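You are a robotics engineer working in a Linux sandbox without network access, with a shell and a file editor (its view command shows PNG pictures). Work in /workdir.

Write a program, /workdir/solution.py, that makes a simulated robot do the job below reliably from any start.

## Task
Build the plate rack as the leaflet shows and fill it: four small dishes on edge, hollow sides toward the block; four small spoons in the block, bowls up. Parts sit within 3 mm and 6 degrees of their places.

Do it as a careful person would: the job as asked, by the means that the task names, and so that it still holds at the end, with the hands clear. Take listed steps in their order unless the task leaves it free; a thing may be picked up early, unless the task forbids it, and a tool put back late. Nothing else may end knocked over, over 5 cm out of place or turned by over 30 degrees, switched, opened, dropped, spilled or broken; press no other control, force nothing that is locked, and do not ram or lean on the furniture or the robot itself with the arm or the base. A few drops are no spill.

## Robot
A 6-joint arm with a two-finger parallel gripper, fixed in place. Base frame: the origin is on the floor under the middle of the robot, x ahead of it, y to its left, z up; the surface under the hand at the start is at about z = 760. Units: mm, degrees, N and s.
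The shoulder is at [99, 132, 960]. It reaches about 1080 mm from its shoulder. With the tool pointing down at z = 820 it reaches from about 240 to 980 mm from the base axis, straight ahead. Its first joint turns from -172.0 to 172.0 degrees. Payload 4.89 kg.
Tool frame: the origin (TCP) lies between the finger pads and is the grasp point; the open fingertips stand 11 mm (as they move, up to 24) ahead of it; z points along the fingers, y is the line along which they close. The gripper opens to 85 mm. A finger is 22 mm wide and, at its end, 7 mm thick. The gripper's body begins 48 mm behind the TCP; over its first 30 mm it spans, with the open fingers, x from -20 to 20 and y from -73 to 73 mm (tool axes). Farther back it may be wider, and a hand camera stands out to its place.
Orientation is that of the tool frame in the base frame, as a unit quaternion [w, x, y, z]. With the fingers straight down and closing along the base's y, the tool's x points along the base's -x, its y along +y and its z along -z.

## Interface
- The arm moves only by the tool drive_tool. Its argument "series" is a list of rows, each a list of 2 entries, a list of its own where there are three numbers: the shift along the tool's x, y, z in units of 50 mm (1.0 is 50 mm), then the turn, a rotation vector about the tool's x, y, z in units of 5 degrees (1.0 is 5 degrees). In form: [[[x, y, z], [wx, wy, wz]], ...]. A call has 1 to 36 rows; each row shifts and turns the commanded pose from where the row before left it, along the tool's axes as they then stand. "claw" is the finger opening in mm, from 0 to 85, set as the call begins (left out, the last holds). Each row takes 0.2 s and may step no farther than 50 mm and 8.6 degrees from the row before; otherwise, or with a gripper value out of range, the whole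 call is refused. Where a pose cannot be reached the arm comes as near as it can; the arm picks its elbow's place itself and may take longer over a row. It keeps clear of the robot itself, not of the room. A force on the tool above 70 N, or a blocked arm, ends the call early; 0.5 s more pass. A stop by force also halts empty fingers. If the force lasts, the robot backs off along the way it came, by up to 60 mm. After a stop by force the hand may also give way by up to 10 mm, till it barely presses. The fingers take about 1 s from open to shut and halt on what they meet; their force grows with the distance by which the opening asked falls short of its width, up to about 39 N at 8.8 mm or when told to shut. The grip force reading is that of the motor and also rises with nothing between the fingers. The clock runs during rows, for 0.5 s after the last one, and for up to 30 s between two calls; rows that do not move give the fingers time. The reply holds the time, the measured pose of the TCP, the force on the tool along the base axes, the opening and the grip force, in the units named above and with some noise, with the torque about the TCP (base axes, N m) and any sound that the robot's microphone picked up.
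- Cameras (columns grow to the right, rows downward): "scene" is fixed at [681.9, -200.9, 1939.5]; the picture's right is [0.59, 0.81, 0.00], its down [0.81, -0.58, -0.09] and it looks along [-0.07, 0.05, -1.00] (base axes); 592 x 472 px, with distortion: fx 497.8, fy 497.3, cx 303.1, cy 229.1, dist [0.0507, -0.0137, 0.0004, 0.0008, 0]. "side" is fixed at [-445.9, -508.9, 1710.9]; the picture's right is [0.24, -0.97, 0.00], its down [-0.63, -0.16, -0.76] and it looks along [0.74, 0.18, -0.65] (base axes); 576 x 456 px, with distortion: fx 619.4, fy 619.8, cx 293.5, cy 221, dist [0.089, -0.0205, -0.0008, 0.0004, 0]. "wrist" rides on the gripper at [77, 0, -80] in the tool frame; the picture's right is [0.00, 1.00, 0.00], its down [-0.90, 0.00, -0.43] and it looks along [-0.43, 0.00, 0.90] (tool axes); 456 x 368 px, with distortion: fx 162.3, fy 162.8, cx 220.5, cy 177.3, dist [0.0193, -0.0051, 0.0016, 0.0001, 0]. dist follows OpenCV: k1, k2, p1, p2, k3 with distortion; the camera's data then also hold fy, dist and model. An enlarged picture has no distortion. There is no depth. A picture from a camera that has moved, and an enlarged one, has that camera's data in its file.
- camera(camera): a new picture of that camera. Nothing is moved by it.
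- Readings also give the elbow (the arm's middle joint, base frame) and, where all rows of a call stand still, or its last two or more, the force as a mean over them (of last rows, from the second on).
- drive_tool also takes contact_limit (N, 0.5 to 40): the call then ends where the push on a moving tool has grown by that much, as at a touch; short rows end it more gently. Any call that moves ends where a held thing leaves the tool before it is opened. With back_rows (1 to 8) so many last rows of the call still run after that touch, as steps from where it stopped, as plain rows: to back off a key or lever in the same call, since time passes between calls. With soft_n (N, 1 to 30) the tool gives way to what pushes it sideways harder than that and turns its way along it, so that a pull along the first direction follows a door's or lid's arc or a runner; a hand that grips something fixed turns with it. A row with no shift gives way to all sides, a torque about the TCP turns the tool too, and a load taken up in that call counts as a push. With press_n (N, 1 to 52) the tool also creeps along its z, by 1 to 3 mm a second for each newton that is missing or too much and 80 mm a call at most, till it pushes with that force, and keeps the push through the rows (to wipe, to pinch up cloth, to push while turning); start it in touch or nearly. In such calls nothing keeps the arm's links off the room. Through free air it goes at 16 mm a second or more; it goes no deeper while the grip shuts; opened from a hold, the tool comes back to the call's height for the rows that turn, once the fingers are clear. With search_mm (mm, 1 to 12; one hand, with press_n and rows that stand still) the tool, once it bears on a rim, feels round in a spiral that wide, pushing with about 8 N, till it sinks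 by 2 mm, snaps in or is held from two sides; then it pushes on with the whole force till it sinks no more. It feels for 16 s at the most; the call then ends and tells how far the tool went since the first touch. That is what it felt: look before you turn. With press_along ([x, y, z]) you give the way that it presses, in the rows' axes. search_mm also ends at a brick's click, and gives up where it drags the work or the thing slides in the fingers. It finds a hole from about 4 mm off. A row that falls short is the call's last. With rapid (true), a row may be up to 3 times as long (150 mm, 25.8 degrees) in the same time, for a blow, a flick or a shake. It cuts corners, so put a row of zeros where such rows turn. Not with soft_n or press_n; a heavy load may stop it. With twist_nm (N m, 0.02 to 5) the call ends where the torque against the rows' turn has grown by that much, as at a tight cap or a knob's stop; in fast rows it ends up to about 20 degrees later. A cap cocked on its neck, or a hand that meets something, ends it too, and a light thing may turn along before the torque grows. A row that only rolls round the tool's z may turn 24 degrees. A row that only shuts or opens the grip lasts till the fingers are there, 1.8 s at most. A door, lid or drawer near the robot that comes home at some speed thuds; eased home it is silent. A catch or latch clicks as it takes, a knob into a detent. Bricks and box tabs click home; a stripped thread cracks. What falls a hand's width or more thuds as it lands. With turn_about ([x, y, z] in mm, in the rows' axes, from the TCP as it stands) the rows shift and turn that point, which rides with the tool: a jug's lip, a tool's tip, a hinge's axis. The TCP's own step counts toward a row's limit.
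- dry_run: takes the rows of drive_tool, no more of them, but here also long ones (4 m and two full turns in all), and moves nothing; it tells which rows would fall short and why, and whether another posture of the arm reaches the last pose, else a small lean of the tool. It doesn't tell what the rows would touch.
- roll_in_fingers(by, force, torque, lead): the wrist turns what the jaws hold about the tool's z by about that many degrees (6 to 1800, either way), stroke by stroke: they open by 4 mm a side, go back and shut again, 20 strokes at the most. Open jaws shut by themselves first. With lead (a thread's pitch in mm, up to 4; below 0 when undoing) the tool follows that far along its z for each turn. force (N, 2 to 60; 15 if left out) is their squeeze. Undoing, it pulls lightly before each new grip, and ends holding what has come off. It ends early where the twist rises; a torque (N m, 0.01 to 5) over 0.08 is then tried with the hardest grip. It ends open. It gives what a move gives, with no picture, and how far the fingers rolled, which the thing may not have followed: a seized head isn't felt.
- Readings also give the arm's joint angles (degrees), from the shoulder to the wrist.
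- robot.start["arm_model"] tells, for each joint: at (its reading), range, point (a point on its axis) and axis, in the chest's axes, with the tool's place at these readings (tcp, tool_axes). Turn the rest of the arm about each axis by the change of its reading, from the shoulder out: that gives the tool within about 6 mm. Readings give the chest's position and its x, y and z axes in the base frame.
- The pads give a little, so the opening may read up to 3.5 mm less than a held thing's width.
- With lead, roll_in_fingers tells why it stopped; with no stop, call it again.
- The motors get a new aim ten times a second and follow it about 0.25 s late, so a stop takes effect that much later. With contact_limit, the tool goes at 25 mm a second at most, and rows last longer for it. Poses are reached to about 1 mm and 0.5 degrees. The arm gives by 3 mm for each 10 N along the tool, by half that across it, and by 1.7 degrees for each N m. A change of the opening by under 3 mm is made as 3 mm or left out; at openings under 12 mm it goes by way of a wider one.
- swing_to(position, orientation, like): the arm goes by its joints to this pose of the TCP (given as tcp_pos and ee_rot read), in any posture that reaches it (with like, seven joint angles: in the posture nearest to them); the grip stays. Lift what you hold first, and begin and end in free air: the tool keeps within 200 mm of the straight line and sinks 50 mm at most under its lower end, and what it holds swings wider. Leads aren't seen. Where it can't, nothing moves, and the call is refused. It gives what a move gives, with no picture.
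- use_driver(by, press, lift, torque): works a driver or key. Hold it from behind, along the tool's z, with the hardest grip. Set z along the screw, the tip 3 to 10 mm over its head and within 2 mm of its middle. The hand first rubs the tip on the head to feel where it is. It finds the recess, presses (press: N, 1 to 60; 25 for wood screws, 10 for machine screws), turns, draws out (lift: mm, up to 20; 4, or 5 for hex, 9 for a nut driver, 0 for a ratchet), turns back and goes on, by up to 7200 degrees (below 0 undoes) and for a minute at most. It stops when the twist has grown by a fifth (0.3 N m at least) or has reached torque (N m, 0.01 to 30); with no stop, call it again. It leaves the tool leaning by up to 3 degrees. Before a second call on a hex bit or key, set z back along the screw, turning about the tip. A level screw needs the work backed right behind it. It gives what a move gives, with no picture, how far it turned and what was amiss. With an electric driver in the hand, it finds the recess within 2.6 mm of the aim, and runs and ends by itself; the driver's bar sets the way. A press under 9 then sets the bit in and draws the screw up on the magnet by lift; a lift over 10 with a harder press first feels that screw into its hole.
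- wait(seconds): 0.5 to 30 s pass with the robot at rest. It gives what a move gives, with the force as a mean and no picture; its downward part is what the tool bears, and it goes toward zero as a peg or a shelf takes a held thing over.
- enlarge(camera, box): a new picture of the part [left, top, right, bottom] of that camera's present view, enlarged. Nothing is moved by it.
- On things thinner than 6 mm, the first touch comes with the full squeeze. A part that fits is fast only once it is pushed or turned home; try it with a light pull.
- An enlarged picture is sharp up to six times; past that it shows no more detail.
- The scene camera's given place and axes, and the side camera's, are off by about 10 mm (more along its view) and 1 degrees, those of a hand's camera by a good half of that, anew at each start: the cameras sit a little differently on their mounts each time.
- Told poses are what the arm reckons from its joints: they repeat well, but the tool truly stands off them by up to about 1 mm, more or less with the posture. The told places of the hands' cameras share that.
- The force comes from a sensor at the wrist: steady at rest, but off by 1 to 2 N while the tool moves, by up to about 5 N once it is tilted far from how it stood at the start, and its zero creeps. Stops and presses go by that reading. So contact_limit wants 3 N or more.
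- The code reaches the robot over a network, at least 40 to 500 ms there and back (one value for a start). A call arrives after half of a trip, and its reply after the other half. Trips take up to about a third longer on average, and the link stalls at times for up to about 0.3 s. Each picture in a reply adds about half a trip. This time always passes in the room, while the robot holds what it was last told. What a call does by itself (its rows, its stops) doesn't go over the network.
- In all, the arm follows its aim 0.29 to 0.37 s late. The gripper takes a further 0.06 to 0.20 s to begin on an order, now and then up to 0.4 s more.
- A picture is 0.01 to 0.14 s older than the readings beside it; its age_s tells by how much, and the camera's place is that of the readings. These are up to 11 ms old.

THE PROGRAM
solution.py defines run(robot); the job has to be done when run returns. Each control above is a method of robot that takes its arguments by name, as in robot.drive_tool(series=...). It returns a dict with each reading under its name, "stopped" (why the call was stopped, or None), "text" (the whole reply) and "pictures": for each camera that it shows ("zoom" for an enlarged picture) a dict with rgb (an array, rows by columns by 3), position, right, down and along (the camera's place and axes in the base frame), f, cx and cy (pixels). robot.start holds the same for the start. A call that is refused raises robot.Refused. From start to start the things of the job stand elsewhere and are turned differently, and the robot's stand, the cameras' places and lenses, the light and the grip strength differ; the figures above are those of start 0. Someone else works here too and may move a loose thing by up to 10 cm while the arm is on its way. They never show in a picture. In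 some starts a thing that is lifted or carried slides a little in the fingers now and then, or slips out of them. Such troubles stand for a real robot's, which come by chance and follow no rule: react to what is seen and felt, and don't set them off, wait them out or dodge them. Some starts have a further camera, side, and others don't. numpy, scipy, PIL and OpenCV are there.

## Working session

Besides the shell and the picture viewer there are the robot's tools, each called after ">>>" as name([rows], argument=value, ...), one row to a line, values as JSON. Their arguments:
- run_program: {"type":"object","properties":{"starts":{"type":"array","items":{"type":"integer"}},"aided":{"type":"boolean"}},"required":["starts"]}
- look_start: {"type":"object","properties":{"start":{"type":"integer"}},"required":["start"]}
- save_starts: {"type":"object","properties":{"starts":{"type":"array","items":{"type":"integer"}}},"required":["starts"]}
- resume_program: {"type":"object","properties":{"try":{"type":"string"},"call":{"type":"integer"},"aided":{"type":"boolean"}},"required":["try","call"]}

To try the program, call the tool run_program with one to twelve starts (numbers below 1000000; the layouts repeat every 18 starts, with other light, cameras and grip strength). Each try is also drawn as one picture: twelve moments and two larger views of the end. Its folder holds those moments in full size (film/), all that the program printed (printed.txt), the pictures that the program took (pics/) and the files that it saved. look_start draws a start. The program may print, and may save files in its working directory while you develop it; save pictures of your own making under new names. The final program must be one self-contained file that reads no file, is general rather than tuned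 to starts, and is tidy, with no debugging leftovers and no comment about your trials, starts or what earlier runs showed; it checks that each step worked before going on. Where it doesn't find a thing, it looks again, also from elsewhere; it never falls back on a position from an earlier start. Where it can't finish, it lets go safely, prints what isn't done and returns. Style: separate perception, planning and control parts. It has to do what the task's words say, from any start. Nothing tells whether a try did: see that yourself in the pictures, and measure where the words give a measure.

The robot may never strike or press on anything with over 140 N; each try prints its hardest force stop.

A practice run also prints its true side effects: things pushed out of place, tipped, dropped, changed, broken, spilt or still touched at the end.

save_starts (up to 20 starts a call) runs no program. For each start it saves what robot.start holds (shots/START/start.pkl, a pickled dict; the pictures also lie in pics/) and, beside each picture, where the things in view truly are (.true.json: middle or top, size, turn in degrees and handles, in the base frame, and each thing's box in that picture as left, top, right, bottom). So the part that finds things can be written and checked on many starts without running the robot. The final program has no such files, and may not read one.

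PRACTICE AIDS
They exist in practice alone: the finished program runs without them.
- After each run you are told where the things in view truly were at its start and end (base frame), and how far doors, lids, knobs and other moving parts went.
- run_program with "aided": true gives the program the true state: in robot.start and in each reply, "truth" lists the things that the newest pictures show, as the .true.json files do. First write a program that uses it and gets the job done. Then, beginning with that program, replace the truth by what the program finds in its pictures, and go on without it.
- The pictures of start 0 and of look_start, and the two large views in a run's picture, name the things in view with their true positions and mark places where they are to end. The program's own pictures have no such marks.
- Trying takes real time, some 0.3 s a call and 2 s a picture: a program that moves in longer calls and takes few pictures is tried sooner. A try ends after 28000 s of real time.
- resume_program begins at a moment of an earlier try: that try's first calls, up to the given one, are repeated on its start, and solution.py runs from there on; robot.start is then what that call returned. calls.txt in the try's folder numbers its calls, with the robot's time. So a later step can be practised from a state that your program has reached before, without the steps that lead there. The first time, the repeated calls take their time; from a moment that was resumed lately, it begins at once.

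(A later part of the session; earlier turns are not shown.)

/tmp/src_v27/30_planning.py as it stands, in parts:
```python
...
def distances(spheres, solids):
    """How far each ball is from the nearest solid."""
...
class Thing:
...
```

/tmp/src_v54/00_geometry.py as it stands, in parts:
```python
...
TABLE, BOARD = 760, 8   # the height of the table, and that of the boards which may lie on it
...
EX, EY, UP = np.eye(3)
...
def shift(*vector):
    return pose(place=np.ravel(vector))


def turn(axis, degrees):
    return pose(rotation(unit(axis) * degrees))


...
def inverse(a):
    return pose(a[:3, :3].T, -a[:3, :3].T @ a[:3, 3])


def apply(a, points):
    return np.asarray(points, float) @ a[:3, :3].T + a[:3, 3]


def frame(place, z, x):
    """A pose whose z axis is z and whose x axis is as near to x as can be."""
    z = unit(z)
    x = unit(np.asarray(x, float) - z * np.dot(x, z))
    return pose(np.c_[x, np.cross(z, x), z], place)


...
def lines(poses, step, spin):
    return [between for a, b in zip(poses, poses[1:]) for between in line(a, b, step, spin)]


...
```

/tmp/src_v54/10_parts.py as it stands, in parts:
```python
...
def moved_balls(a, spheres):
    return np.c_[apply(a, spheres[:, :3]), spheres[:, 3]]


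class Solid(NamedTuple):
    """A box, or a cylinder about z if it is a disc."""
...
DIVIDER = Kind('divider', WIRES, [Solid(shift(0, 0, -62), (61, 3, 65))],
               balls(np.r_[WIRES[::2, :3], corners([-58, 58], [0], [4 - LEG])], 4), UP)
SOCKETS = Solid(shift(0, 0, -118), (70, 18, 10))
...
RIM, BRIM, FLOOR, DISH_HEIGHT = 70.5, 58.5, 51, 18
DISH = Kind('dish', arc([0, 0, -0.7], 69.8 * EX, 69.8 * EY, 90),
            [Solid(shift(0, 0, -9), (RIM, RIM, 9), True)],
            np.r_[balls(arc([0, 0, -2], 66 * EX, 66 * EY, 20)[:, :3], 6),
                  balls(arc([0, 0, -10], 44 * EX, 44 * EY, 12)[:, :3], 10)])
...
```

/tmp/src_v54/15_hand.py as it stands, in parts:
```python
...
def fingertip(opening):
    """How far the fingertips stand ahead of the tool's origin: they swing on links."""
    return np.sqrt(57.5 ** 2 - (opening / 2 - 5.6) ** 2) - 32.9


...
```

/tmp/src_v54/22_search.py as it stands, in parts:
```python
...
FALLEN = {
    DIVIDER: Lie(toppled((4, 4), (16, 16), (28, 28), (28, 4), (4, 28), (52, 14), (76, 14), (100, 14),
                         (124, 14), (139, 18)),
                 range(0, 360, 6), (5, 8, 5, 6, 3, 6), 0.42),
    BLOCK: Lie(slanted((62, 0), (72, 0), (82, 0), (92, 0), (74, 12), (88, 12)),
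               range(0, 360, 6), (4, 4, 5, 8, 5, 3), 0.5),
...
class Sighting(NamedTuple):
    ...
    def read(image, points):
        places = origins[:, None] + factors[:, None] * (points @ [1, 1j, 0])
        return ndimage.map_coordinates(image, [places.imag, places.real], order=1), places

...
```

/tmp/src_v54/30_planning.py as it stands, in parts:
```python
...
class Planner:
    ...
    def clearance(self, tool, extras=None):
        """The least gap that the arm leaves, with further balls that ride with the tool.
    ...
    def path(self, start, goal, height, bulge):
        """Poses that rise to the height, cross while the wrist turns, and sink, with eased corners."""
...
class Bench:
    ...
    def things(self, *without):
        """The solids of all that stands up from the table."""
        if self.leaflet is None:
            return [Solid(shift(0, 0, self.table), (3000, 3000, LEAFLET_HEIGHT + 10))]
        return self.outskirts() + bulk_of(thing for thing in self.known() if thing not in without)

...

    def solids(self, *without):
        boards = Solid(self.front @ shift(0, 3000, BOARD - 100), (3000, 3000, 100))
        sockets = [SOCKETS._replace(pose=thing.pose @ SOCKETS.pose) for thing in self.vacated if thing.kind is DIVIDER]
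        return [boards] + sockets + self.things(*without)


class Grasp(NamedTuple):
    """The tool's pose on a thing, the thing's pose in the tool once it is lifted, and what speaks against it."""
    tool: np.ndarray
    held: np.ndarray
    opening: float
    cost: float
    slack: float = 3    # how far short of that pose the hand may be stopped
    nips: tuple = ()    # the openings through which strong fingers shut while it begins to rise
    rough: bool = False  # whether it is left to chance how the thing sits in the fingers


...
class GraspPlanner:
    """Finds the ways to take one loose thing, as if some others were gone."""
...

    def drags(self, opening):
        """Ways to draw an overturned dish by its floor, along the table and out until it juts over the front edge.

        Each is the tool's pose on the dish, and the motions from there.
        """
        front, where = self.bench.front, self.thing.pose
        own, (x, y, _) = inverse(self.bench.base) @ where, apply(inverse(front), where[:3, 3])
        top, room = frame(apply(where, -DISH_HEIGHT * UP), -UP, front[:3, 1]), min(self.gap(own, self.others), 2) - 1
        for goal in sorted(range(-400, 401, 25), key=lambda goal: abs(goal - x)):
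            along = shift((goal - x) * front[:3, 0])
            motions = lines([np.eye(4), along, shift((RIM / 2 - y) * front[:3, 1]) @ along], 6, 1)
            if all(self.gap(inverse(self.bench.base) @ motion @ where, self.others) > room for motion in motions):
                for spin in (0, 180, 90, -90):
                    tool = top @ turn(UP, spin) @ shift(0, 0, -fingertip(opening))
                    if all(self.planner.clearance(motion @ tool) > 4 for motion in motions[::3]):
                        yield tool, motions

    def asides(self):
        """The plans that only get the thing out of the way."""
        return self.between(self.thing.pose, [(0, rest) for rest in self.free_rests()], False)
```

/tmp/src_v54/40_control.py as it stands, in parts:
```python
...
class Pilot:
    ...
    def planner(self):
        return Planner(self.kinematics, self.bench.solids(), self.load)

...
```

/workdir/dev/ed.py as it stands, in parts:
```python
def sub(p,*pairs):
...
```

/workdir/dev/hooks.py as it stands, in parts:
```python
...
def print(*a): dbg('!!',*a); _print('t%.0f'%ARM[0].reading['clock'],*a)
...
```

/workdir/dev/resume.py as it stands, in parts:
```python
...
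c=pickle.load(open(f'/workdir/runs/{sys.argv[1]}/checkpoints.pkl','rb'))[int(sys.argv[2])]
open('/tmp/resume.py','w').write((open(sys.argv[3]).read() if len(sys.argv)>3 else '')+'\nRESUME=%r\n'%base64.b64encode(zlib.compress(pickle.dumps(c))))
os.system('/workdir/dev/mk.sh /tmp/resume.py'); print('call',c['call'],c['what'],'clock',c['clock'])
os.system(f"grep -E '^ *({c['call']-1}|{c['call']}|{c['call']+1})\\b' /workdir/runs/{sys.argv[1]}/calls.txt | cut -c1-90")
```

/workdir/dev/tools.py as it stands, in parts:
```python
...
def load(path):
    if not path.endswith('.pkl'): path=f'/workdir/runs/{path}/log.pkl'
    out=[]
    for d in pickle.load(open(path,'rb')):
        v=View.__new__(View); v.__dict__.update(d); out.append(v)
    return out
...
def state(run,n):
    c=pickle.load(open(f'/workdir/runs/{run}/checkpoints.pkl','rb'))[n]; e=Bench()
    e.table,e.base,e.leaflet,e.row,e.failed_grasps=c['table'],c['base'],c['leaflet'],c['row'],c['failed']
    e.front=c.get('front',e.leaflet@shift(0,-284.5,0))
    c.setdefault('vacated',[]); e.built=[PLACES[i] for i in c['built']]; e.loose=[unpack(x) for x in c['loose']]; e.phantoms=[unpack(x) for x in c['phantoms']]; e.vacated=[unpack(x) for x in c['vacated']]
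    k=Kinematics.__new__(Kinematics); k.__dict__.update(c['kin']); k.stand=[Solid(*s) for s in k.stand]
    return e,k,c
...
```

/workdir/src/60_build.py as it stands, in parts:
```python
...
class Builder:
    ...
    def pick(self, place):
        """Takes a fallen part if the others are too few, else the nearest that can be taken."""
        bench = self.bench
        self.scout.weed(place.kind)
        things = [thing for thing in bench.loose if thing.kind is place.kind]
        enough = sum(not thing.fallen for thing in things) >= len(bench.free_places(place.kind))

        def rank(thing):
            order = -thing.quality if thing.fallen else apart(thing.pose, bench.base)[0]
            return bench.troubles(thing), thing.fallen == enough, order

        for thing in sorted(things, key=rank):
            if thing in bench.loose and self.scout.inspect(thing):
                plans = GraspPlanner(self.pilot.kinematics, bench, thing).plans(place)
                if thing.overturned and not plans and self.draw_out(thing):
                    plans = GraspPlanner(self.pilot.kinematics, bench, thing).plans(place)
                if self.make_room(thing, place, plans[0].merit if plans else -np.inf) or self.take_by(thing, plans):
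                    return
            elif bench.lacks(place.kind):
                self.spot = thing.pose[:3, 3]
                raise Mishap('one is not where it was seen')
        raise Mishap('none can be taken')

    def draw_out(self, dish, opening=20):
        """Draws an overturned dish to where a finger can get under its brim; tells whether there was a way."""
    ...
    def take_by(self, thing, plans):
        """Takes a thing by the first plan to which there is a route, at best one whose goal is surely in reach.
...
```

View /workdir/pics/a.png

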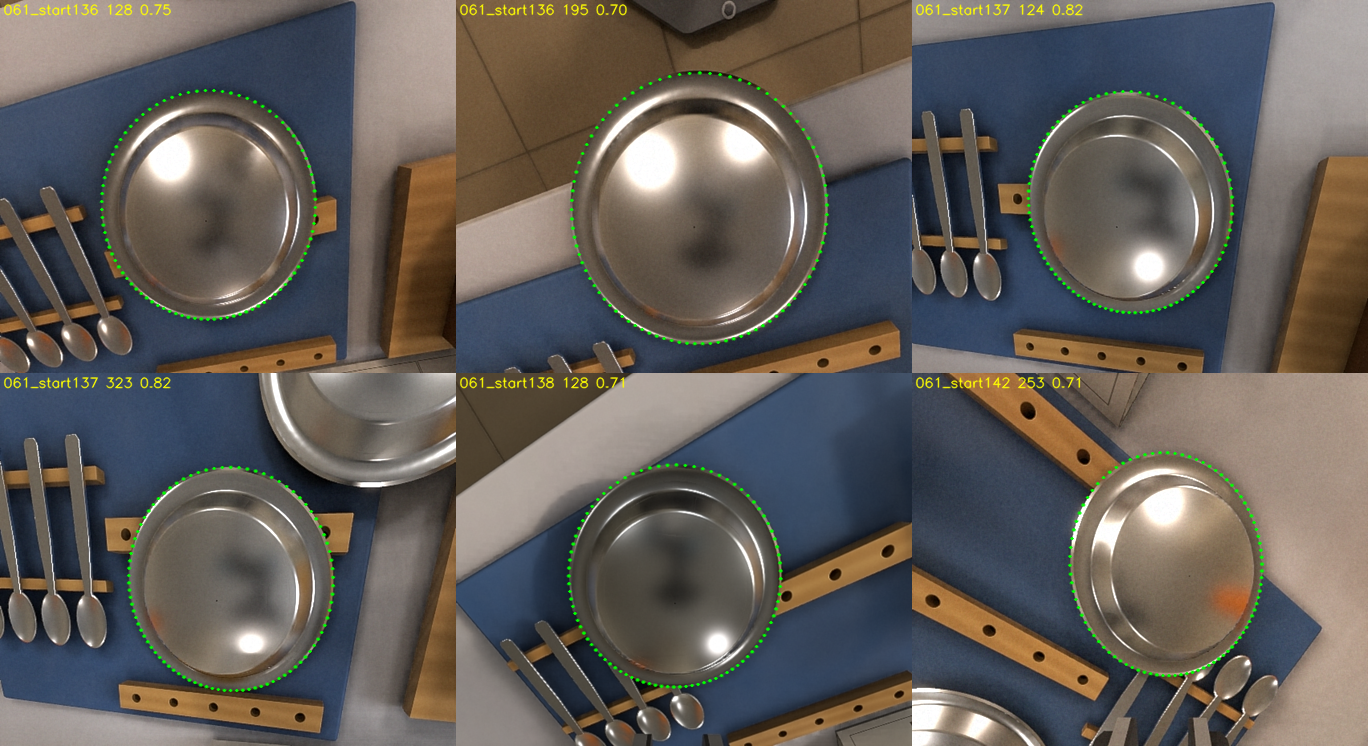

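```bash
cd /workdir && cat > /tmp/e.py <<'E'
import sys; sys.path.insert(0,'/workdir/dev')
from ed import sub
sub('src/30_planning.py',
(("    def solids(self, *without):","class Grasp(NamedTuple)"),'''    def sockets(self):
        """The solids of the strips in which the dividers stood."""
        return [SOCKETS._replace(pose=thing.pose @ SOCKETS.pose) for thing in self.vacated if thing.kind is DIVIDER]

    def solids(self, *without):
        boards = Solid(self.front @ shift(0, 3000, BOARD - 100), (3000, 3000, 100))
        return [boards] + self.sockets() + self.things(*without)


'''),
(("    def drags(self, opening):","    def asides(self):"),'''    def drags(self, opening):
        """Ways to draw an overturned dish along the table and out over its front edge, well aside from the robot.

        Each is the tool's pose on the dish's floor, and the motions from there.  It has to come free early on.
        """
        front, where, solids = self.bench.front, self.thing.pose, self.others + self.bench.sockets()
        (x, y, _), (robot, _, _) = apply(inverse(front), [where[:3, 3], self.kinematics.foot])
        top, bulk = frame(apply(where, -DISH_HEIGHT * UP), -UP, front[:3, 1]), moved_balls(where, DISH.balls)
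        for goal in sorted(range(-400, 401, 25), key=lambda goal: abs(goal - x)):
            along = shift((goal - x) * front[:3, 0])
            motions = lines([np.eye(4), along, shift((RIM / 2 - y) * front[:3, 1]) @ along], 6, 1)
            free = all(distances(moved_balls(motion, bulk), solids).min() > 0 for motion in motions[10:])
            for spin in (0, 180, 90, -90) if free and abs(goal - robot) > 300 else ():
                tool = top @ turn(UP, spin) @ shift(0, 0, -fingertip(opening))
                if all(self.planner.clearance(motion @ tool) > 4 for motion in motions[::3]):
                    yield tool, motions

'''))
sub('src/60_build.py',
("""                if thing.overturned and not plans and self.draw_out(thing):
                    plans = GraspPlanner(self.pilot.kinematics, bench, thing).plans(place)
""",""),
("""                    return
            elif bench.lacks""","""                    return
                if thing.overturned and self.draw_out(thing):
                    if self.take_by(thing, GraspPlanner(self.pilot.kinematics, bench, thing).plans(place)):
                        return
            elif bench.lacks"""))
E
python3 /tmp/e.py; awk 'length>120{print FILENAME": "FNR}' src/*.py
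cat > dev/t72.py <<'E'
exec(open('/workdir/dev/tools.py').read().split("if __name__")[0])
for r in ('059_start136','059_start141','059_start142','059_start138'):
    cs=pickle.load(open(f'/workdir/runs/{r}/checkpoints.pkl','rb'))
    n=next(i for i,c in enumerate(cs) if len(c['built'])==6); e,k,c=state(r,n)
    e.loose=[t for t in e.loose if t.kind is not DISH]; print(r)
    for y in (20,-60,-140,-220):
        s=''
        for x in range(-480,361,60):
            t=Thing(DISH,e.leaflet@shift(x,y,9)@turn(EX,180),FALLEN[DISH],.7)
            if distances(moved_balls(shift(0,0,26)@t.pose,DISH.balls),e.things()).min()<0: s+='    #'; continue
            d=next(GraspPlanner(k,e,t).drags(20),None)
            s+='    -' if d is None else '%5.0f'%(inverse(e.leaflet)@d[1][-1]@t.pose)[0,3]
        print('%5d'%y,s)
E
python3 dev/t72.py; echo "ONLY=('divider','block')" > /tmp/only.py; python3 dev/resume.py 059_start146 5 /tmp/only.py
```

```text
059_start136
   20  -400 -400 -350 -300    #    #    #    #    #    #    #    #    #    -    -
  -60  -400 -400 -350 -300    #    #    #    #    #    #    -    -    -    -    -
 -140  -400 -400 -350 -300    #    #    #    #    #    #    -    -    -    -    -
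 -220  -400 -400 -350 -300 -250    -    -    -    -    -    -    -    -    -  375
059_start141
   20     - -400 -350 -300    #    #    #    #    #    #    #    #    #    -    -
  -60  -400 -400 -350 -300    #    #    #    #    #    #    #    -    -    -    -
 -140  -400 -400 -350 -300    #    #    #    #    #    #    -    -    -    -    -
 -220  -400 -400 -350 -300 -250    #    #    #    #    #    -    -    -    -    -
059_start142
   20     -    - -350 -300    #    #    #    #    #    #    #    #    #    -    -
  -60  -400 -400 -350 -300    #    #    #    #    #    #    #    -    -    -    -
 -140  -400 -400 -350 -300    #    #    #    #    #    #    #    -    -    -    -
 -220  -400 -400 -350 -300 -250    #    #    #    #    #    -    -    -    -    -
059_start138
   20  -400 -400 -350 -300    #    #    #    #    #    #    #    #    #    -    -
  -60  -400 -400 -350 -300    #    #    #    #    #    #    #    -    -    -    -
 -140  -400 -400 -350 -300    #    #    #    #    #    #    #    -    -    -    -
 -220  -400 -400 -350 -300    #    #    #    #    #    #    -    -    -    -  350
439 673.7 s drive_tool
440 673.9 s enlarge
441 674.5 s dry_run
call 440 pick clock 673.7
```

>>> resume_program(try="059_start146", call=440)

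```text
start 146: the program ran to its end; ended at 995 s after 233 calls; force stops 0; side effects: none; picture: runs/062_start146/film.png
truly, at the start (base frame, mm): plate rack base middle [526.0, -202.0, 776.0], turned -144.0 degrees; wire divider middle [394.0, -384.0, 833.0], turned -135.0 degrees; wire divider middle [371.0, -407.0, 833.0], turned -135.0 degrees; wire divider middle [348.0, -429.0, 833.0], turned -135.0 degrees; wire divider middle [326.0, -452.0, 833.0], turned -135.0 degrees; wire divider middle [303.0, -475.0, 833.0], turned -135.0 degrees; small steel dish middle [800.0, 118.0, 777.0], turned 45.0 degrees; small steel dish middle [683.0, 0.0, 777.0], turned 45.0 degrees; small steel dish middle [1005.0, 10.0, 777.0], turned -126.0 degrees; small steel dish middle [859.0, -168.0, 777.0], turned 48.0 degrees; spoon block middle [267.0, -337.0, 798.0], turned -45.0 degrees; small steel spoon middle [248.0, -464.0, 778.0], turned -135.0 degrees; small steel spoon middle [225.0, -487.0, 778.0], turned -135.0 degrees; small steel spoon middle [202.0, -509.0, 778.0], turned -135.0 degrees; small steel spoon middle [180.0, -532.0, 778.0], turned -135.0 degrees; small blue board middle [279.0, -442.0, 771.0], turned -135.0 degrees
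truly, at the end (base frame, mm): plate rack base middle [529.0, -200.0, 776.0], turned -145.0 degrees; wire divider middle [631.0, -128.0, 831.0], turned -145.0 degrees; wire divider middle [604.0, -147.0, 831.0], turned -145.0 degrees; wire divider middle [584.0, -161.0, 831.0], turned -145.0 degrees; wire divider middle [559.0, -179.0, 831.0], turned -145.0 degrees; wire divider middle [533.0, -198.0, 831.0], turned -145.0 degrees; small steel dish middle [800.0, 118.0, 777.0], turned 45.0 degrees; small steel dish middle [683.0, 0.0, 777.0], turned 45.0 degrees; small steel dish middle [1005.0, 10.0, 777.0], turned -126.0 degrees; small steel dish middle [859.0, -168.0, 777.0], turned 48.0 degrees; spoon block middle [455.0, -253.0, 810.0], turned 35.0 degrees; small steel spoon middle [248.0, -464.0, 778.0], turned -135.0 degrees; small steel spoon middle [225.0, -487.0, 778.0], turned -135.0 degrees; small steel spoon middle [202.0, -509.0, 778.0], turned -135.0 degrees; small steel spoon middle [180.0, -532.0, 778.0], turned -135.0 degrees; plate rack leaflet middle [617.0, -425.0, 893.0], turned -136.0 degrees
t694 Block: it is no longer where it was seen.
```

```bash
cd /workdir && rm -rf runs/061_* runs/060_* runs/062_* runs/054_start11[2-9] runs/054_start12*; cat src/[0-9]*.py > solution.py && python3 -c "import solution" && python3 -m pyflakes solution.py 2>&1 | head; wc -l solution.py; rm -rf /tmp/src_v55 && cp -r src /tmp/src_v55; df -h . | tail -1
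```

```text
python3.13: No module named pyflakes
2099 solution.py
/dev/vda        252G  6.3G   75G   8% /
```

>>> run_program(starts=[147,148,149,150,151,152,153,154,155,156,157,158])

```text
start 147: the program ran to its end; ended at 1705 s after 975 calls; force stops 0; side effects: none; picture: runs/063_start147/film.png
truly, at the start (base frame, mm): plate rack base middle [544.0, -233.0, 776.0], turned -135.0 degrees; wire divider middle [394.0, -384.0, 833.0], turned -135.0 degrees; wire divider middle [371.0, -407.0, 833.0], turned -135.0 degrees; wire divider middle [348.0, -429.0, 833.0], turned -135.0 degrees; wire divider middle [326.0, -452.0, 833.0], turned -135.0 degrees; wire divider middle [303.0, -475.0, 833.0], turned -135.0 degrees; small steel dish middle [811.0, 118.0, 777.0], turned 46.0 degrees; small steel dish middle [696.0, -1.0, 777.0], turned 46.0 degrees; small steel dish middle [986.0, -35.0, 777.0], turned -113.0 degrees; small steel dish middle [838.0, -145.0, 777.0], turned 53.0 degrees; spoon block middle [342.0, -253.0, 796.0], turned -66.0 degrees; small steel spoon middle [248.0, -464.0, 778.0], turned -135.0 degrees; small steel spoon middle [225.0, -487.0, 778.0], turned -135.0 degrees; small steel spoon middle [202.0, -509.0, 778.0], turned -135.0 degrees; small steel spoon middle [180.0, -532.0, 778.0], turned -135.0 degrees
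truly, at the end (base frame, mm): plate rack base middle [546.0, -231.0, 776.0], turned -135.0 degrees; wire divider middle [637.0, -141.0, 831.0], turned -135.0 degrees; wire divider middle [615.0, -162.0, 831.0], turned -135.0 degrees; wire divider middle [594.0, -183.0, 831.0], turned -135.0 degrees; wire divider middle [573.0, -205.0, 831.0], turned -135.0 degrees; wire divider middle [550.0, -228.0, 831.0], turned -135.0 degrees; small steel dish middle [607.0, -171.0, 849.0], turned -43.0 degrees; small steel dish middle [564.0, -213.0, 849.0], turned -46.0 degrees; small steel dish middle [627.0, -148.0, 849.0], turned 137.0 degrees; small steel dish middle [585.0, -190.0, 849.0], turned -39.0 degrees; spoon block middle [483.0, -295.0, 810.0], turned -135.0 degrees; small steel spoon middle [513.0, -326.0, 864.0], turned -135.0 degrees; small steel spoon middle [496.0, -307.0, 864.0], turned -135.0 degrees; small steel spoon middle [474.0, -287.0, 864.0], turned -135.0 degrees; small steel spoon middle [454.0, -264.0, 864.0], turned -135.0 degrees; plate rack leaflet middle [626.0, -413.0, 893.0], turned -135.0 degrees

start 148: the program ran to its end; ended at 1447 s after 991 calls; force stops 0; side effects: none; picture: runs/063_start148/film.png
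truly, at the start (base frame, mm): plate rack base middle [651.0, -339.0, 776.0], turned -135.0 degrees; wire divider middle [500.0, -490.0, 833.0], turned -135.0 degrees; wire divider middle [477.0, -513.0, 833.0], turned -135.0 degrees; wire divider middle [454.0, -536.0, 833.0], turned -135.0 degrees; wire divider middle [432.0, -558.0, 833.0], turned -135.0 degrees; wire divider middle [409.0, -581.0, 833.0], turned -135.0 degrees; small steel dish middle [926.0, 21.0, 777.0], turned 43.0 degrees; small steel dish middle [804.0, -92.0, 777.0], turned 43.0 degrees; small steel dish middle [1085.0, -74.0, 777.0], turned -145.0 degrees; small steel dish middle [957.0, -231.0, 777.0], turned 52.0 degrees; spoon block middle [491.0, -296.0, 790.0], turned 101.0 degrees; small steel spoon middle [354.0, -570.0, 778.0], turned -135.0 degrees; small steel spoon middle [331.0, -593.0, 778.0], turned -135.0 degrees; small steel spoon middle [308.0, -615.0, 778.0], turned -135.0 degrees; small steel spoon middle [286.0, -638.0, 778.0], turned -135.0 degrees
truly, at the end (base frame, mm): plate rack base middle [650.0, -339.0, 776.0], turned -135.0 degrees; wire divider middle [741.0, -249.0, 831.0], turned -135.0 degrees; wire divider middle [720.0, -270.0, 831.0], turned -135.0 degrees; wire divider middle [699.0, -292.0, 831.0], turned -135.0 degrees; wire divider middle [677.0, -312.0, 831.0], turned -135.0 degrees; wire divider middle [654.0, -336.0, 831.0], turned -136.0 degrees; small steel dish middle [712.0, -278.0, 850.0], turned -43.0 degrees; small steel dish middle [667.0, -319.0, 850.0], turned -45.0 degrees; small steel dish middle [733.0, -257.0, 849.0], turned 134.0 degrees; small steel dish middle [689.0, -298.0, 850.0], turned -44.0 degrees; spoon block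 middle [586.0, -402.0, 810.0], turned 45.0 degrees; small steel spoon middle [621.0, -436.0, 864.0], turned -135.0 degrees; small steel spoon middle [599.0, -416.0, 864.0], turned -135.0 degrees; small steel spoon middle [578.0, -394.0, 864.0], turned -135.0 degrees; small steel spoon middle [557.0, -372.0, 864.0], turned -135.0 degrees; plate rack leaflet middle [732.0, -520.0, 893.0], turned -135.0 degrees

start 149: the program ran to its end; ended at 1916 s after 1240 calls; force stops 0; side effects: none; picture: runs/063_start149/film.png
truly, at the start (base frame, mm): plate rack base middle [644.0, -330.0, 776.0], turned -137.0 degrees; wire divider middle [500.0, -490.0, 833.0], turned -135.0 degrees; wire divider middle [477.0, -513.0, 833.0], turned -135.0 degrees; wire divider middle [454.0, -536.0, 833.0], turned -135.0 degrees; wire divider middle [432.0, -558.0, 833.0], turned -135.0 degrees; wire divider middle [409.0, -581.0, 833.0], turned -135.0 degrees; small steel dish middle [929.0, 10.0, 777.0], turned 46.0 degrees; small steel dish middle [814.0, -109.0, 777.0], turned 46.0 degrees; small steel dish middle [1048.0, -105.0, 777.0], turned 46.0 degrees; small steel dish middle [985.0, -289.0, 776.0], turned -141.0 degrees; spoon block middle [381.0, -416.0, 798.0], turned 162.0 degrees; small steel spoon middle [354.0, -570.0, 778.0], turned -135.0 degrees; small steel spoon middle [331.0, -593.0, 778.0], turned -135.0 degrees; small steel spoon middle [308.0, -615.0, 778.0], turned -135.0 degrees; small steel spoon middle [286.0, -638.0, 778.0], turned -135.0 degrees; small blue board middle [385.0, -548.0, 771.0], turned -135.0 degrees
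truly, at the end (base frame, mm): plate rack base middle [643.0, -330.0, 776.0], turned -138.0 degrees; wire divider middle [738.0, -244.0, 831.0], turned -138.0 degrees; wire divider middle [716.0, -264.0, 831.0], turned -138.0 degrees; wire divider middle [694.0, -284.0, 831.0], turned -138.0 degrees; wire divider middle [672.0, -304.0, 831.0], turned -138.0 degrees; wire divider middle [647.0, -326.0, 831.0], turned -138.0 degrees; small steel dish middle [707.0, -271.0, 849.0], turned -46.0 degrees; small steel dish middle [665.0, -314.0, 850.0], turned -43.0 degrees; small steel dish middle [728.0, -250.0, 850.0], turned -47.0 degrees; small steel dish middle [684.0, -290.0, 850.0], turned 134.0 degrees; spoon block middle [577.0, -390.0, 810.0], turned -138.0 degrees; small steel spoon middle [609.0, -426.0, 864.0], turned -138.0 degrees; small steel spoon middle [589.0, -404.0, 864.0], turned -137.0 degrees; small steel spoon middle [568.0, -382.0, 864.0], turned -138.0 degrees; small steel spoon middle [549.0, -359.0, 864.0], turned -139.0 degrees; plate rack leaflet middle [732.0, -520.0, 893.0], turned -135.0 degrees
Dish: the arm was stopped: stopped in row 21: the held thing left the tool; the commanded pose is now the measured one.
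Spoon: the arm was stopped: stopped in row 6: the held thing left the tool; the commanded pose is now the measured one.

start 150: the program ran to its end; ended at 1875 s after 1278 calls; force stops 0; side effects: none; picture: runs/063_start150/film.png
truly, at the start (base frame, mm): plate rack base middle [509.0, -269.0, 776.0], turned -135.0 degrees; wire divider middle [358.0, -420.0, 833.0], turned -135.0 degrees; wire divider middle [336.0, -442.0, 833.0], turned -135.0 degrees; wire divider middle [313.0, -465.0, 833.0], turned -135.0 degrees; wire divider middle [290.0, -487.0, 833.0], turned -135.0 degrees; wire divider middle [268.0, -510.0, 833.0], turned -135.0 degrees; small steel dish middle [765.0, 73.0, 777.0], turned 45.0 degrees; small steel dish middle [648.0, -44.0, 777.0], turned 45.0 degrees; small steel dish middle [938.0, -48.0, 777.0], turned 80.0 degrees; small steel dish middle [798.0, -208.0, 777.0], turned -124.0 degrees; spoon block middle [344.0, -240.0, 790.0], turned 110.0 degrees; small steel spoon middle [212.0, -499.0, 778.0], turned -135.0 degrees; small steel spoon middle [189.0, -522.0, 778.0], turned -135.0 degrees; small steel spoon middle [167.0, -545.0, 778.0], turned -135.0 degrees; small steel spoon middle [144.0, -567.0, 778.0], turned -135.0 degrees; plate rack leaflet middle [590.0, -449.0, 893.0], turned -135.0 degrees
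truly, at the end (base frame, mm): plate rack base middle [509.0, -268.0, 776.0], turned -135.0 degrees; wire divider middle [600.0, -178.0, 831.0], turned -135.0 degrees; wire divider middle [578.0, -200.0, 831.0], turned -135.0 degrees; wire divider middle [557.0, -221.0, 831.0], turned -135.0 degrees; wire divider middle [536.0, -242.0, 831.0], turned -135.0 degrees; wire divider middle [512.0, -265.0, 831.0], turned -135.0 degrees; small steel dish middle [570.0, -208.0, 849.0], turned -43.0 degrees; small steel dish middle [526.0, -249.0, 850.0], turned -42.0 degrees; small steel dish middle [590.0, -185.0, 850.0], turned -34.0 degrees; small steel dish middle [548.0, -229.0, 849.0], turned 143.0 degrees; spoon block middle [445.0, -332.0, 810.0], turned 45.0 degrees; small steel spoon middle [479.0, -366.0, 864.0], turned -135.0 degrees; small steel spoon middle [456.0, -343.0, 864.0], turned -135.0 degrees; small steel spoon middle [436.0, -324.0, 864.0], turned -135.0 degrees; small steel spoon middle [415.0, -302.0, 864.0], turned -135.0 degrees; plate rack leaflet middle [590.0, -449.0, 893.0], turned -135.0 degrees
Divider: the arm was stopped: stopped in row 23: the held thing left the tool; the commanded pose is now the measured one.
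Dish: it is no longer where it was seen.

start 151: the program ran to its end; ended at 2175 s after 1541 calls; force stops 0; side effects: none; picture: runs/063_start151/film.png
truly, at the start (base frame, mm): plate rack base middle [580.0, -269.0, 776.0], turned -135.0 degrees; wire divider middle [429.0, -420.0, 833.0], turned -135.0 degrees; wire divider middle [406.0, -442.0, 833.0], turned -135.0 degrees; wire divider middle [384.0, -465.0, 833.0], turned -135.0 degrees; wire divider middle [361.0, -487.0, 833.0], turned -135.0 degrees; wire divider middle [338.0, -510.0, 833.0], turned -135.0 degrees; small steel dish middle [852.0, 81.0, 777.0], turned 40.0 degrees; small steel dish middle [724.0, -25.0, 777.0], turned 40.0 degrees; small steel dish middle [1025.0, -77.0, 777.0], turned -34.0 degrees; small steel dish middle [831.0, -152.0, 777.0], turned 40.0 degrees; spoon block middle [315.0, -332.0, 798.0], turned -64.0 degrees; small steel spoon middle [283.0, -499.0, 778.0], turned -135.0 degrees; small steel spoon middle [260.0, -522.0, 778.0], turned -135.0 degrees; small steel spoon middle [238.0, -545.0, 778.0], turned -135.0 degrees; small steel spoon middle [215.0, -567.0, 778.0], turned -135.0 degrees; large blue board middle [841.0, -36.0, 764.0], turned -140.0 degrees
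truly, at the end (base frame, mm): plate rack base middle [580.0, -269.0, 776.0], turned -135.0 degrees; wire divider middle [671.0, -179.0, 831.0], turned -135.0 degrees; wire divider middle [649.0, -200.0, 831.0], turned 45.0 degrees; wire divider middle [628.0, -221.0, 831.0], turned -135.0 degrees; wire divider middle [607.0, -242.0, 831.0], turned -135.0 degrees; wire divider middle [584.0, -266.0, 831.0], turned -135.0 degrees; small steel dish middle [640.0, -206.0, 850.0], turned -42.0 degrees; small steel dish middle [621.0, -230.0, 849.0], turned -43.0 degrees; small steel dish middle [662.0, -187.0, 849.0], turned -64.0 degrees; small steel dish middle [599.0, -250.0, 849.0], turned -43.0 degrees; spoon block middle [516.0, -332.0, 810.0], turned 45.0 degrees; small steel spoon middle [550.0, -367.0, 864.0], turned -135.0 degrees; small steel spoon middle [525.0, -343.0, 864.0], turned -135.0 degrees; small steel spoon middle [509.0, -324.0, 864.0], turned -135.0 degrees; small steel spoon middle [485.0, -302.0, 864.0], turned -135.0 degrees; plate rack leaflet middle [661.0, -449.0, 893.0], turned -135.0 degrees
Divider: the arm was stopped: stopped in row 19: the held thing left the tool; the commanded pose is now the measured one.
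Divider: it does not come up.
Dish: it is no longer where it was seen.
Dish: it is not in the fingers as it should be.

start 152: the program ran to its end; ended at 1755 s after 1178 calls; force stops 0; side effects: none; picture: runs/063_start152/film.png
truly, at the start (base frame, mm): plate rack base middle [615.0, -163.0, 776.0], turned -135.0 degrees; wire divider middle [464.0, -313.0, 833.0], turned -135.0 degrees; wire divider middle [442.0, -336.0, 833.0], turned -135.0 degrees; wire divider middle [419.0, -359.0, 833.0], turned -135.0 degrees; wire divider middle [396.0, -381.0, 833.0], turned -135.0 degrees; wire divider middle [374.0, -404.0, 833.0], turned -135.0 degrees; small steel dish middle [880.0, 183.0, 777.0], turned 45.0 degrees; small steel dish middle [762.0, 67.0, 777.0], turned 45.0 degrees; small steel dish middle [1053.0, 85.0, 777.0], turned 61.0 degrees; small steel dish middle [878.0, -51.0, 777.0], turned 45.0 degrees; spoon block middle [463.0, -136.0, 790.0], turned -38.0 degrees; small steel spoon middle [318.0, -393.0, 778.0], turned -135.0 degrees; small steel spoon middle [296.0, -416.0, 778.0], turned -135.0 degrees; small steel spoon middle [273.0, -438.0, 778.0], turned -135.0 degrees; small steel spoon middle [250.0, -461.0, 778.0], turned -135.0 degrees; small blue board middle [350.0, -371.0, 771.0], turned -135.0 degrees
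truly, at the end (base frame, mm): plate rack base middle [619.0, -163.0, 776.0], turned -135.0 degrees; wire divider middle [709.0, -73.0, 831.0], turned -135.0 degrees; wire divider middle [688.0, -94.0, 831.0], turned -135.0 degrees; wire divider middle [667.0, -115.0, 831.0], turned -135.0 degrees; wire divider middle [646.0, -137.0, 831.0], turned -135.0 degrees; wire divider middle [623.0, -160.0, 831.0], turned -135.0 degrees; small steel dish middle [681.0, -104.0, 850.0], turned -45.0 degrees; small steel dish middle [637.0, -145.0, 849.0], turned -46.0 degrees; small steel dish middle [701.0, -80.0, 849.0], turned -45.0 degrees; small steel dish middle [659.0, -123.0, 849.0], turned -43.0 degrees; spoon block middle [555.0, -227.0, 810.0], turned 45.0 degrees; small steel spoon middle [588.0, -261.0, 864.0], turned -135.0 degrees; small steel spoon middle [567.0, -240.0, 864.0], turned -135.0 degrees; small steel spoon middle [547.0, -219.0, 864.0], turned -135.0 degrees; small steel spoon middle [524.0, -194.0, 864.0], turned -135.0 degrees; plate rack leaflet middle [718.0, -324.0, 893.0], turned -135.0 degrees
Dish: the arm was stopped: stopped in row 24: the held thing left the tool; the commanded pose is now the measured one.

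start 153: the program ran to its end; ended at 1833 s after 1109 calls; force stops 0; side effects: none; picture: runs/063_start153/film.png
truly, at the start (base frame, mm): plate rack base middle [686.0, -304.0, 776.0], turned -135.0 degrees; wire divider middle [535.0, -455.0, 833.0], turned -135.0 degrees; wire divider middle [512.0, -478.0, 833.0], turned -135.0 degrees; wire divider middle [490.0, -500.0, 833.0], turned -135.0 degrees; wire divider middle [467.0, -523.0, 833.0], turned -135.0 degrees; wire divider middle [445.0, -545.0, 833.0], turned -135.0 degrees; small steel dish middle [912.0, 56.0, 777.0], turned 50.0 degrees; small steel dish middle [806.0, -71.0, 777.0], turned 50.0 degrees; small steel dish middle [1120.0, -11.0, 776.0], turned 9.0 degrees; small steel dish middle [933.0, -178.0, 777.0], turned 50.0 degrees; spoon block middle [622.0, -162.0, 790.0], turned 96.0 degrees; small steel spoon middle [389.0, -535.0, 778.0], turned -135.0 degrees; small steel spoon middle [366.0, -557.0, 778.0], turned -135.0 degrees; small steel spoon middle [344.0, -580.0, 778.0], turned -135.0 degrees; small steel spoon middle [321.0, -603.0, 778.0], turned -135.0 degrees
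truly, at the end (base frame, mm): plate rack base middle [686.0, -304.0, 776.0], turned -135.0 degrees; wire divider middle [777.0, -214.0, 831.0], turned -135.0 degrees; wire divider middle [755.0, -235.0, 831.0], turned -135.0 degrees; wire divider middle [734.0, -257.0, 831.0], turned -135.0 degrees; wire divider middle [713.0, -278.0, 831.0], turned -135.0 degrees; wire divider middle [690.0, -301.0, 831.0], turned -136.0 degrees; small steel dish middle [746.0, -243.0, 849.0], turned -42.0 degrees; small steel dish middle [705.0, -285.0, 849.0], turned -45.0 degrees; small steel dish middle [769.0, -222.0, 849.0], turned -71.0 degrees; small steel dish middle [724.0, -263.0, 850.0], turned -44.0 degrees; spoon block middle [622.0, -368.0, 810.0], turned 45.0 degrees; small steel spoon middle [656.0, -402.0, 864.0], turned -135.0 degrees; small steel spoon middle [634.0, -381.0, 864.0], turned -135.0 degrees; small steel spoon middle [613.0, -360.0, 864.0], turned -135.0 degrees; small steel spoon middle [592.0, -339.0, 864.0], turned -135.0 degrees; plate rack leaflet middle [767.0, -484.0, 893.0], turned -135.0 degrees
Spoon: the arm was stopped: stopped in row 21: the held thing left the tool; the commanded pose is now the measured one.

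start 154: the program ran to its end; ended at 1567 s after 987 calls; force stops 0; side effects: none; picture: runs/063_start154/film.png
truly, at the start (base frame, mm): plate rack base middle [509.0, -269.0, 776.0], turned -135.0 degrees; wire divider middle [358.0, -420.0, 833.0], turned -135.0 degrees; wire divider middle [336.0, -442.0, 833.0], turned -135.0 degrees; wire divider middle [313.0, -465.0, 833.0], turned -135.0 degrees; wire divider middle [290.0, -487.0, 833.0], turned -135.0 degrees; wire divider middle [268.0, -510.0, 833.0], turned -135.0 degrees; small steel dish middle [794.0, 83.0, 777.0], turned 39.0 degrees; small steel dish middle [665.0, -22.0, 777.0], turned 39.0 degrees; small steel dish middle [924.0, -37.0, 777.0], turned -50.0 degrees; small steel dish middle [770.0, -150.0, 777.0], turned 39.0 degrees; spoon block middle [365.0, -206.0, 790.0], turned 169.0 degrees; small steel spoon middle [212.0, -499.0, 778.0], turned -135.0 degrees; small steel spoon middle [190.0, -522.0, 778.0], turned -135.0 degrees; small steel spoon middle [167.0, -545.0, 778.0], turned -135.0 degrees; small steel spoon middle [144.0, -567.0, 778.0], turned -135.0 degrees; plate rack leaflet middle [590.0, -449.0, 893.0], turned -135.0 degrees
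truly, at the end (base frame, mm): plate rack base middle [509.0, -269.0, 776.0], turned -135.0 degrees; wire divider middle [601.0, -179.0, 831.0], turned -135.0 degrees; wire divider middle [579.0, -200.0, 831.0], turned -135.0 degrees; wire divider middle [558.0, -221.0, 831.0], turned -135.0 degrees; wire divider middle [537.0, -242.0, 831.0], turned -135.0 degrees; wire divider middle [513.0, -266.0, 831.0], turned -136.0 degrees; small steel dish middle [570.0, -207.0, 850.0], turned -44.0 degrees; small steel dish middle [551.0, -230.0, 850.0], turned -43.0 degrees; small steel dish middle [594.0, -189.0, 850.0], turned -51.0 degrees; small steel dish middle [530.0, -252.0, 850.0], turned -43.0 degrees; spoon block middle [446.0, -332.0, 810.0], turned -135.0 degrees; small steel spoon middle [480.0, -367.0, 864.0], turned -135.0 degrees; small steel spoon middle [459.0, -345.0, 864.0], turned -135.0 degrees; small steel spoon middle [437.0, -323.0, 864.0], turned -135.0 degrees; small steel spoon middle [417.0, -303.0, 864.0], turned -135.0 degrees; plate rack leaflet middle [590.0, -449.0, 893.0], turned -135.0 degrees

start 155: the program ran to its end; ended at 1881 s after 1137 calls; force stops 0; side effects: none; picture: runs/063_start155/film.png
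truly, at the start (base frame, mm): plate rack base middle [613.0, -225.0, 776.0], turned -136.0 degrees; wire divider middle [464.0, -384.0, 833.0], turned -135.0 degrees; wire divider middle [442.0, -407.0, 833.0], turned -135.0 degrees; wire divider middle [419.0, -430.0, 833.0], turned -135.0 degrees; wire divider middle [396.0, -452.0, 833.0], turned -135.0 degrees; wire divider middle [374.0, -475.0, 833.0], turned -135.0 degrees; small steel dish middle [876.0, 109.0, 777.0], turned 46.0 degrees; small steel dish middle [762.0, -11.0, 777.0], turned 46.0 degrees; small steel dish middle [1046.0, 17.0, 777.0], turned 62.0 degrees; small steel dish middle [923.0, -149.0, 777.0], turned 174.0 degrees; spoon block middle [404.0, -267.0, 797.0], turned 132.0 degrees; small steel spoon middle [318.0, -464.0, 778.0], turned -135.0 degrees; small steel spoon middle [296.0, -487.0, 778.0], turned -135.0 degrees; small steel spoon middle [273.0, -509.0, 778.0], turned -135.0 degrees; small steel spoon middle [250.0, -532.0, 778.0], turned -135.0 degrees
truly, at the end (base frame, mm): plate rack base middle [613.0, -222.0, 776.0], turned -137.0 degrees; wire divider middle [706.0, -135.0, 831.0], turned -137.0 degrees; wire divider middle [684.0, -155.0, 831.0], turned -137.0 degrees; wire divider middle [663.0, -176.0, 831.0], turned -137.0 degrees; wire divider middle [641.0, -196.0, 831.0], turned -137.0 degrees; wire divider middle [617.0, -219.0, 831.0], turned -137.0 degrees; small steel dish middle [675.0, -162.0, 849.0], turned -44.0 degrees; small steel dish middle [631.0, -203.0, 849.0], turned -44.0 degrees; small steel dish middle [698.0, -143.0, 850.0], turned -46.0 degrees; small steel dish middle [656.0, -185.0, 850.0], turned 133.0 degrees; spoon block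 middle [547.0, -284.0, 810.0], turned -137.0 degrees; small steel spoon middle [577.0, -316.0, 864.0], turned -137.0 degrees; small steel spoon middle [560.0, -297.0, 864.0], turned -137.0 degrees; small steel spoon middle [536.0, -272.0, 864.0], turned -137.0 degrees; small steel spoon middle [516.0, -251.0, 864.0], turned 43.0 degrees; plate rack leaflet middle [697.0, -414.0, 893.0], turned -135.0 degrees
Spoon: the arm was stopped: stopped in row 26: the held thing left the tool; the commanded pose is now the measured one.

start 156: the program ran to its end; ended at 1958 s after 1191 calls; force stops 0; side effects: none; picture: runs/063_start156/film.png
truly, at the start (base frame, mm): plate rack base middle [452.0, -272.0, 776.0], turned -130.0 degrees; wire divider middle [323.0, -455.0, 833.0], turned -135.0 degrees; wire divider middle [300.0, -478.0, 833.0], turned -135.0 degrees; wire divider middle [278.0, -500.0, 833.0], turned -135.0 degrees; wire divider middle [255.0, -523.0, 833.0], turned -135.0 degrees; wire divider middle [232.0, -545.0, 833.0], turned -135.0 degrees; small steel dish middle [767.0, 39.0, 777.0], turned 44.0 degrees; small steel dish middle [647.0, -76.0, 777.0], turned 44.0 degrees; small steel dish middle [890.0, -91.0, 777.0], turned 44.0 degrees; small steel dish middle [762.0, -195.0, 777.0], turned 44.0 degrees; spoon block middle [216.0, -383.0, 798.0], turned -36.0 degrees; small steel spoon middle [177.0, -535.0, 778.0], turned -135.0 degrees; small steel spoon middle [154.0, -557.0, 778.0], turned -135.0 degrees; small steel spoon middle [132.0, -580.0, 778.0], turned -135.0 degrees; small steel spoon middle [109.0, -603.0, 778.0], turned -135.0 degrees; small blue board middle [209.0, -513.0, 771.0], turned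 -135.0 degrees
truly, at the end (base frame, mm): plate rack base middle [452.0, -272.0, 776.0], turned -131.0 degrees; wire divider middle [535.0, -175.0, 831.0], turned -131.0 degrees; wire divider middle [516.0, -197.0, 831.0], turned -131.0 degrees; wire divider middle [496.0, -220.0, 831.0], turned -131.0 degrees; wire divider middle [477.0, -243.0, 831.0], turned -131.0 degrees; wire divider middle [454.0, -269.0, 831.0], turned -131.0 degrees; small steel dish middle [507.0, -207.0, 849.0], turned -38.0 degrees; small steel dish middle [469.0, -251.0, 849.0], turned -41.0 degrees; small steel dish middle [525.0, -182.0, 850.0], turned -38.0 degrees; small steel dish middle [488.0, -229.0, 849.0], turned -33.0 degrees; spoon block middle [393.0, -340.0, 810.0], turned 49.0 degrees; small steel spoon middle [429.0, -371.0, 864.0], turned -131.0 degrees; small steel spoon middle [407.0, -352.0, 864.0], turned -131.0 degrees; small steel spoon middle [384.0, -332.0, 864.0], turned -131.0 degrees; small steel spoon middle [361.0, -312.0, 864.0], turned -130.0 degrees; plate rack leaflet middle [574.0, -472.0, 893.0], turned -135.0 degrees
Dish: it is not in the fingers as it should be.

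start 157: the program ran to its end; ended at 2171 s after 1562 calls; force stops 0; side effects: none; picture: runs/063_start157/film.png
truly, at the start (base frame, mm): plate rack base middle [638.0, -245.0, 776.0], turned -140.0 degrees; wire divider middle [500.0, -420.0, 833.0], turned -135.0 degrees; wire divider middle [477.0, -442.0, 833.0], turned -135.0 degrees; wire divider middle [454.0, -465.0, 833.0], turned -135.0 degrees; wire divider middle [432.0, -487.0, 833.0], turned -135.0 degrees; wire divider middle [409.0, -510.0, 833.0], turned -135.0 degrees; small steel dish middle [935.0, 93.0, 777.0], turned 39.0 degrees; small steel dish middle [806.0, -12.0, 777.0], turned 39.0 degrees; small steel dish middle [1101.0, -13.0, 777.0], turned -35.0 degrees; small steel dish middle [911.0, -140.0, 777.0], turned 39.0 degrees; spoon block middle [357.0, -366.0, 798.0], turned -90.0 degrees; small steel spoon middle [354.0, -499.0, 778.0], turned -135.0 degrees; small steel spoon middle [331.0, -522.0, 778.0], turned -135.0 degrees; small steel spoon middle [308.0, -545.0, 778.0], turned -135.0 degrees; small steel spoon middle [286.0, -567.0, 778.0], turned -135.0 degrees; plate rack leaflet middle [732.0, -449.0, 893.0], turned -135.0 degrees
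truly, at the end (base frame, mm): plate rack base middle [639.0, -244.0, 776.0], turned -141.0 degrees; wire divider middle [738.0, -165.0, 831.0], turned -141.0 degrees; wire divider middle [715.0, -183.0, 831.0], turned 39.0 degrees; wire divider middle [692.0, -202.0, 831.0], turned -141.0 degrees; wire divider middle [668.0, -221.0, 831.0], turned -141.0 degrees; wire divider middle [643.0, -241.0, 831.0], turned -141.0 degrees; small steel dish middle [704.0, -189.0, 849.0], turned -49.0 degrees; small steel dish middle [659.0, -228.0, 849.0], turned 128.0 degrees; small steel dish middle [730.0, -172.0, 849.0], turned -70.0 degrees; small steel dish middle [683.0, -209.0, 849.0], turned -51.0 degrees; spoon block middle [569.0, -301.0, 810.0], turned -141.0 degrees; small steel spoon middle [597.0, -337.0, 864.0], turned -142.0 degrees; small steel spoon middle [579.0, -315.0, 864.0], turned -142.0 degrees; small steel spoon middle [561.0, -293.0, 864.0], turned -141.0 degrees; small steel spoon middle [542.0, -269.0, 864.0], turned -142.0 degrees; plate rack leaflet middle [733.0, -451.0, 893.0], turned -135.0 degrees
Divider: it does not come up.
Divider: the arm was stopped: stopped in row 27: the held thing left the tool; the commanded pose is now the measured one.
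Dish: the arm was stopped: stopped in row 8: the held thing left the tool; the commanded pose is now the measured one.

start 158: the program ran to its end; ended at 2058 s after 1458 calls; force stops 0; side effects: none; picture: runs/063_start158/film.png
truly, at the start (base frame, mm): plate rack base middle [571.0, -263.0, 776.0], turned -138.0 degrees; wire divider middle [429.0, -420.0, 833.0], turned -135.0 degrees; wire divider middle [406.0, -442.0, 833.0], turned -135.0 degrees; wire divider middle [384.0, -465.0, 833.0], turned -135.0 degrees; wire divider middle [361.0, -487.0, 833.0], turned -135.0 degrees; wire divider middle [338.0, -510.0, 833.0], turned -135.0 degrees; small steel dish middle [825.0, 89.0, 777.0], turned 49.0 degrees; small steel dish middle [717.0, -37.0, 777.0], turned 49.0 degrees; small steel dish middle [1008.0, 22.0, 777.0], turned -136.0 degrees; small steel dish middle [843.0, -145.0, 777.0], turned 49.0 degrees; spoon block middle [332.0, -323.0, 798.0], turned -40.0 degrees; small steel spoon middle [283.0, -499.0, 778.0], turned -135.0 degrees; small steel spoon middle [260.0, -522.0, 778.0], turned -135.0 degrees; small steel spoon middle [238.0, -545.0, 778.0], turned -135.0 degrees; small steel spoon middle [215.0, -567.0, 778.0], turned -135.0 degrees; small blue board middle [315.0, -477.0, 771.0], turned -135.0 degrees
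truly, at the end (base frame, mm): plate rack base middle [570.0, -263.0, 776.0], turned -139.0 degrees; wire divider middle [667.0, -179.0, 831.0], turned -139.0 degrees; wire divider middle [644.0, -199.0, 831.0], turned -139.0 degrees; wire divider middle [622.0, -218.0, 831.0], turned -139.0 degrees; wire divider middle [599.0, -238.0, 831.0], turned -139.0 degrees; wire divider middle [574.0, -260.0, 831.0], turned -139.0 degrees; small steel dish middle [635.0, -206.0, 849.0], turned -45.0 degrees; small steel dish middle [591.0, -247.0, 849.0], turned -49.0 degrees; small steel dish middle [658.0, -187.0, 849.0], turned 131.0 degrees; small steel dish middle [614.0, -227.0, 850.0], turned -41.0 degrees; spoon block middle [503.0, -323.0, 810.0], turned 42.0 degrees; small steel spoon middle [535.0, -359.0, 864.0], turned -138.0 degrees; small steel spoon middle [514.0, -335.0, 864.0], turned -138.0 degrees; small steel spoon middle [496.0, -314.0, 864.0], turned -138.0 degrees; small steel spoon middle [475.0, -292.0, 864.0], turned -138.0 degrees; plate rack leaflet middle [661.0, -449.0, 893.0], turned -135.0 degrees
Dish: it is not in the fingers as it should be.
Spoon: the arm was stopped: stopped in row 22: the held thing left the tool; the commanded pose is now the measured one.
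Spoon: it is not seen to sit well in the fingers.
Spoon: it is not in the fingers as it should be.
```

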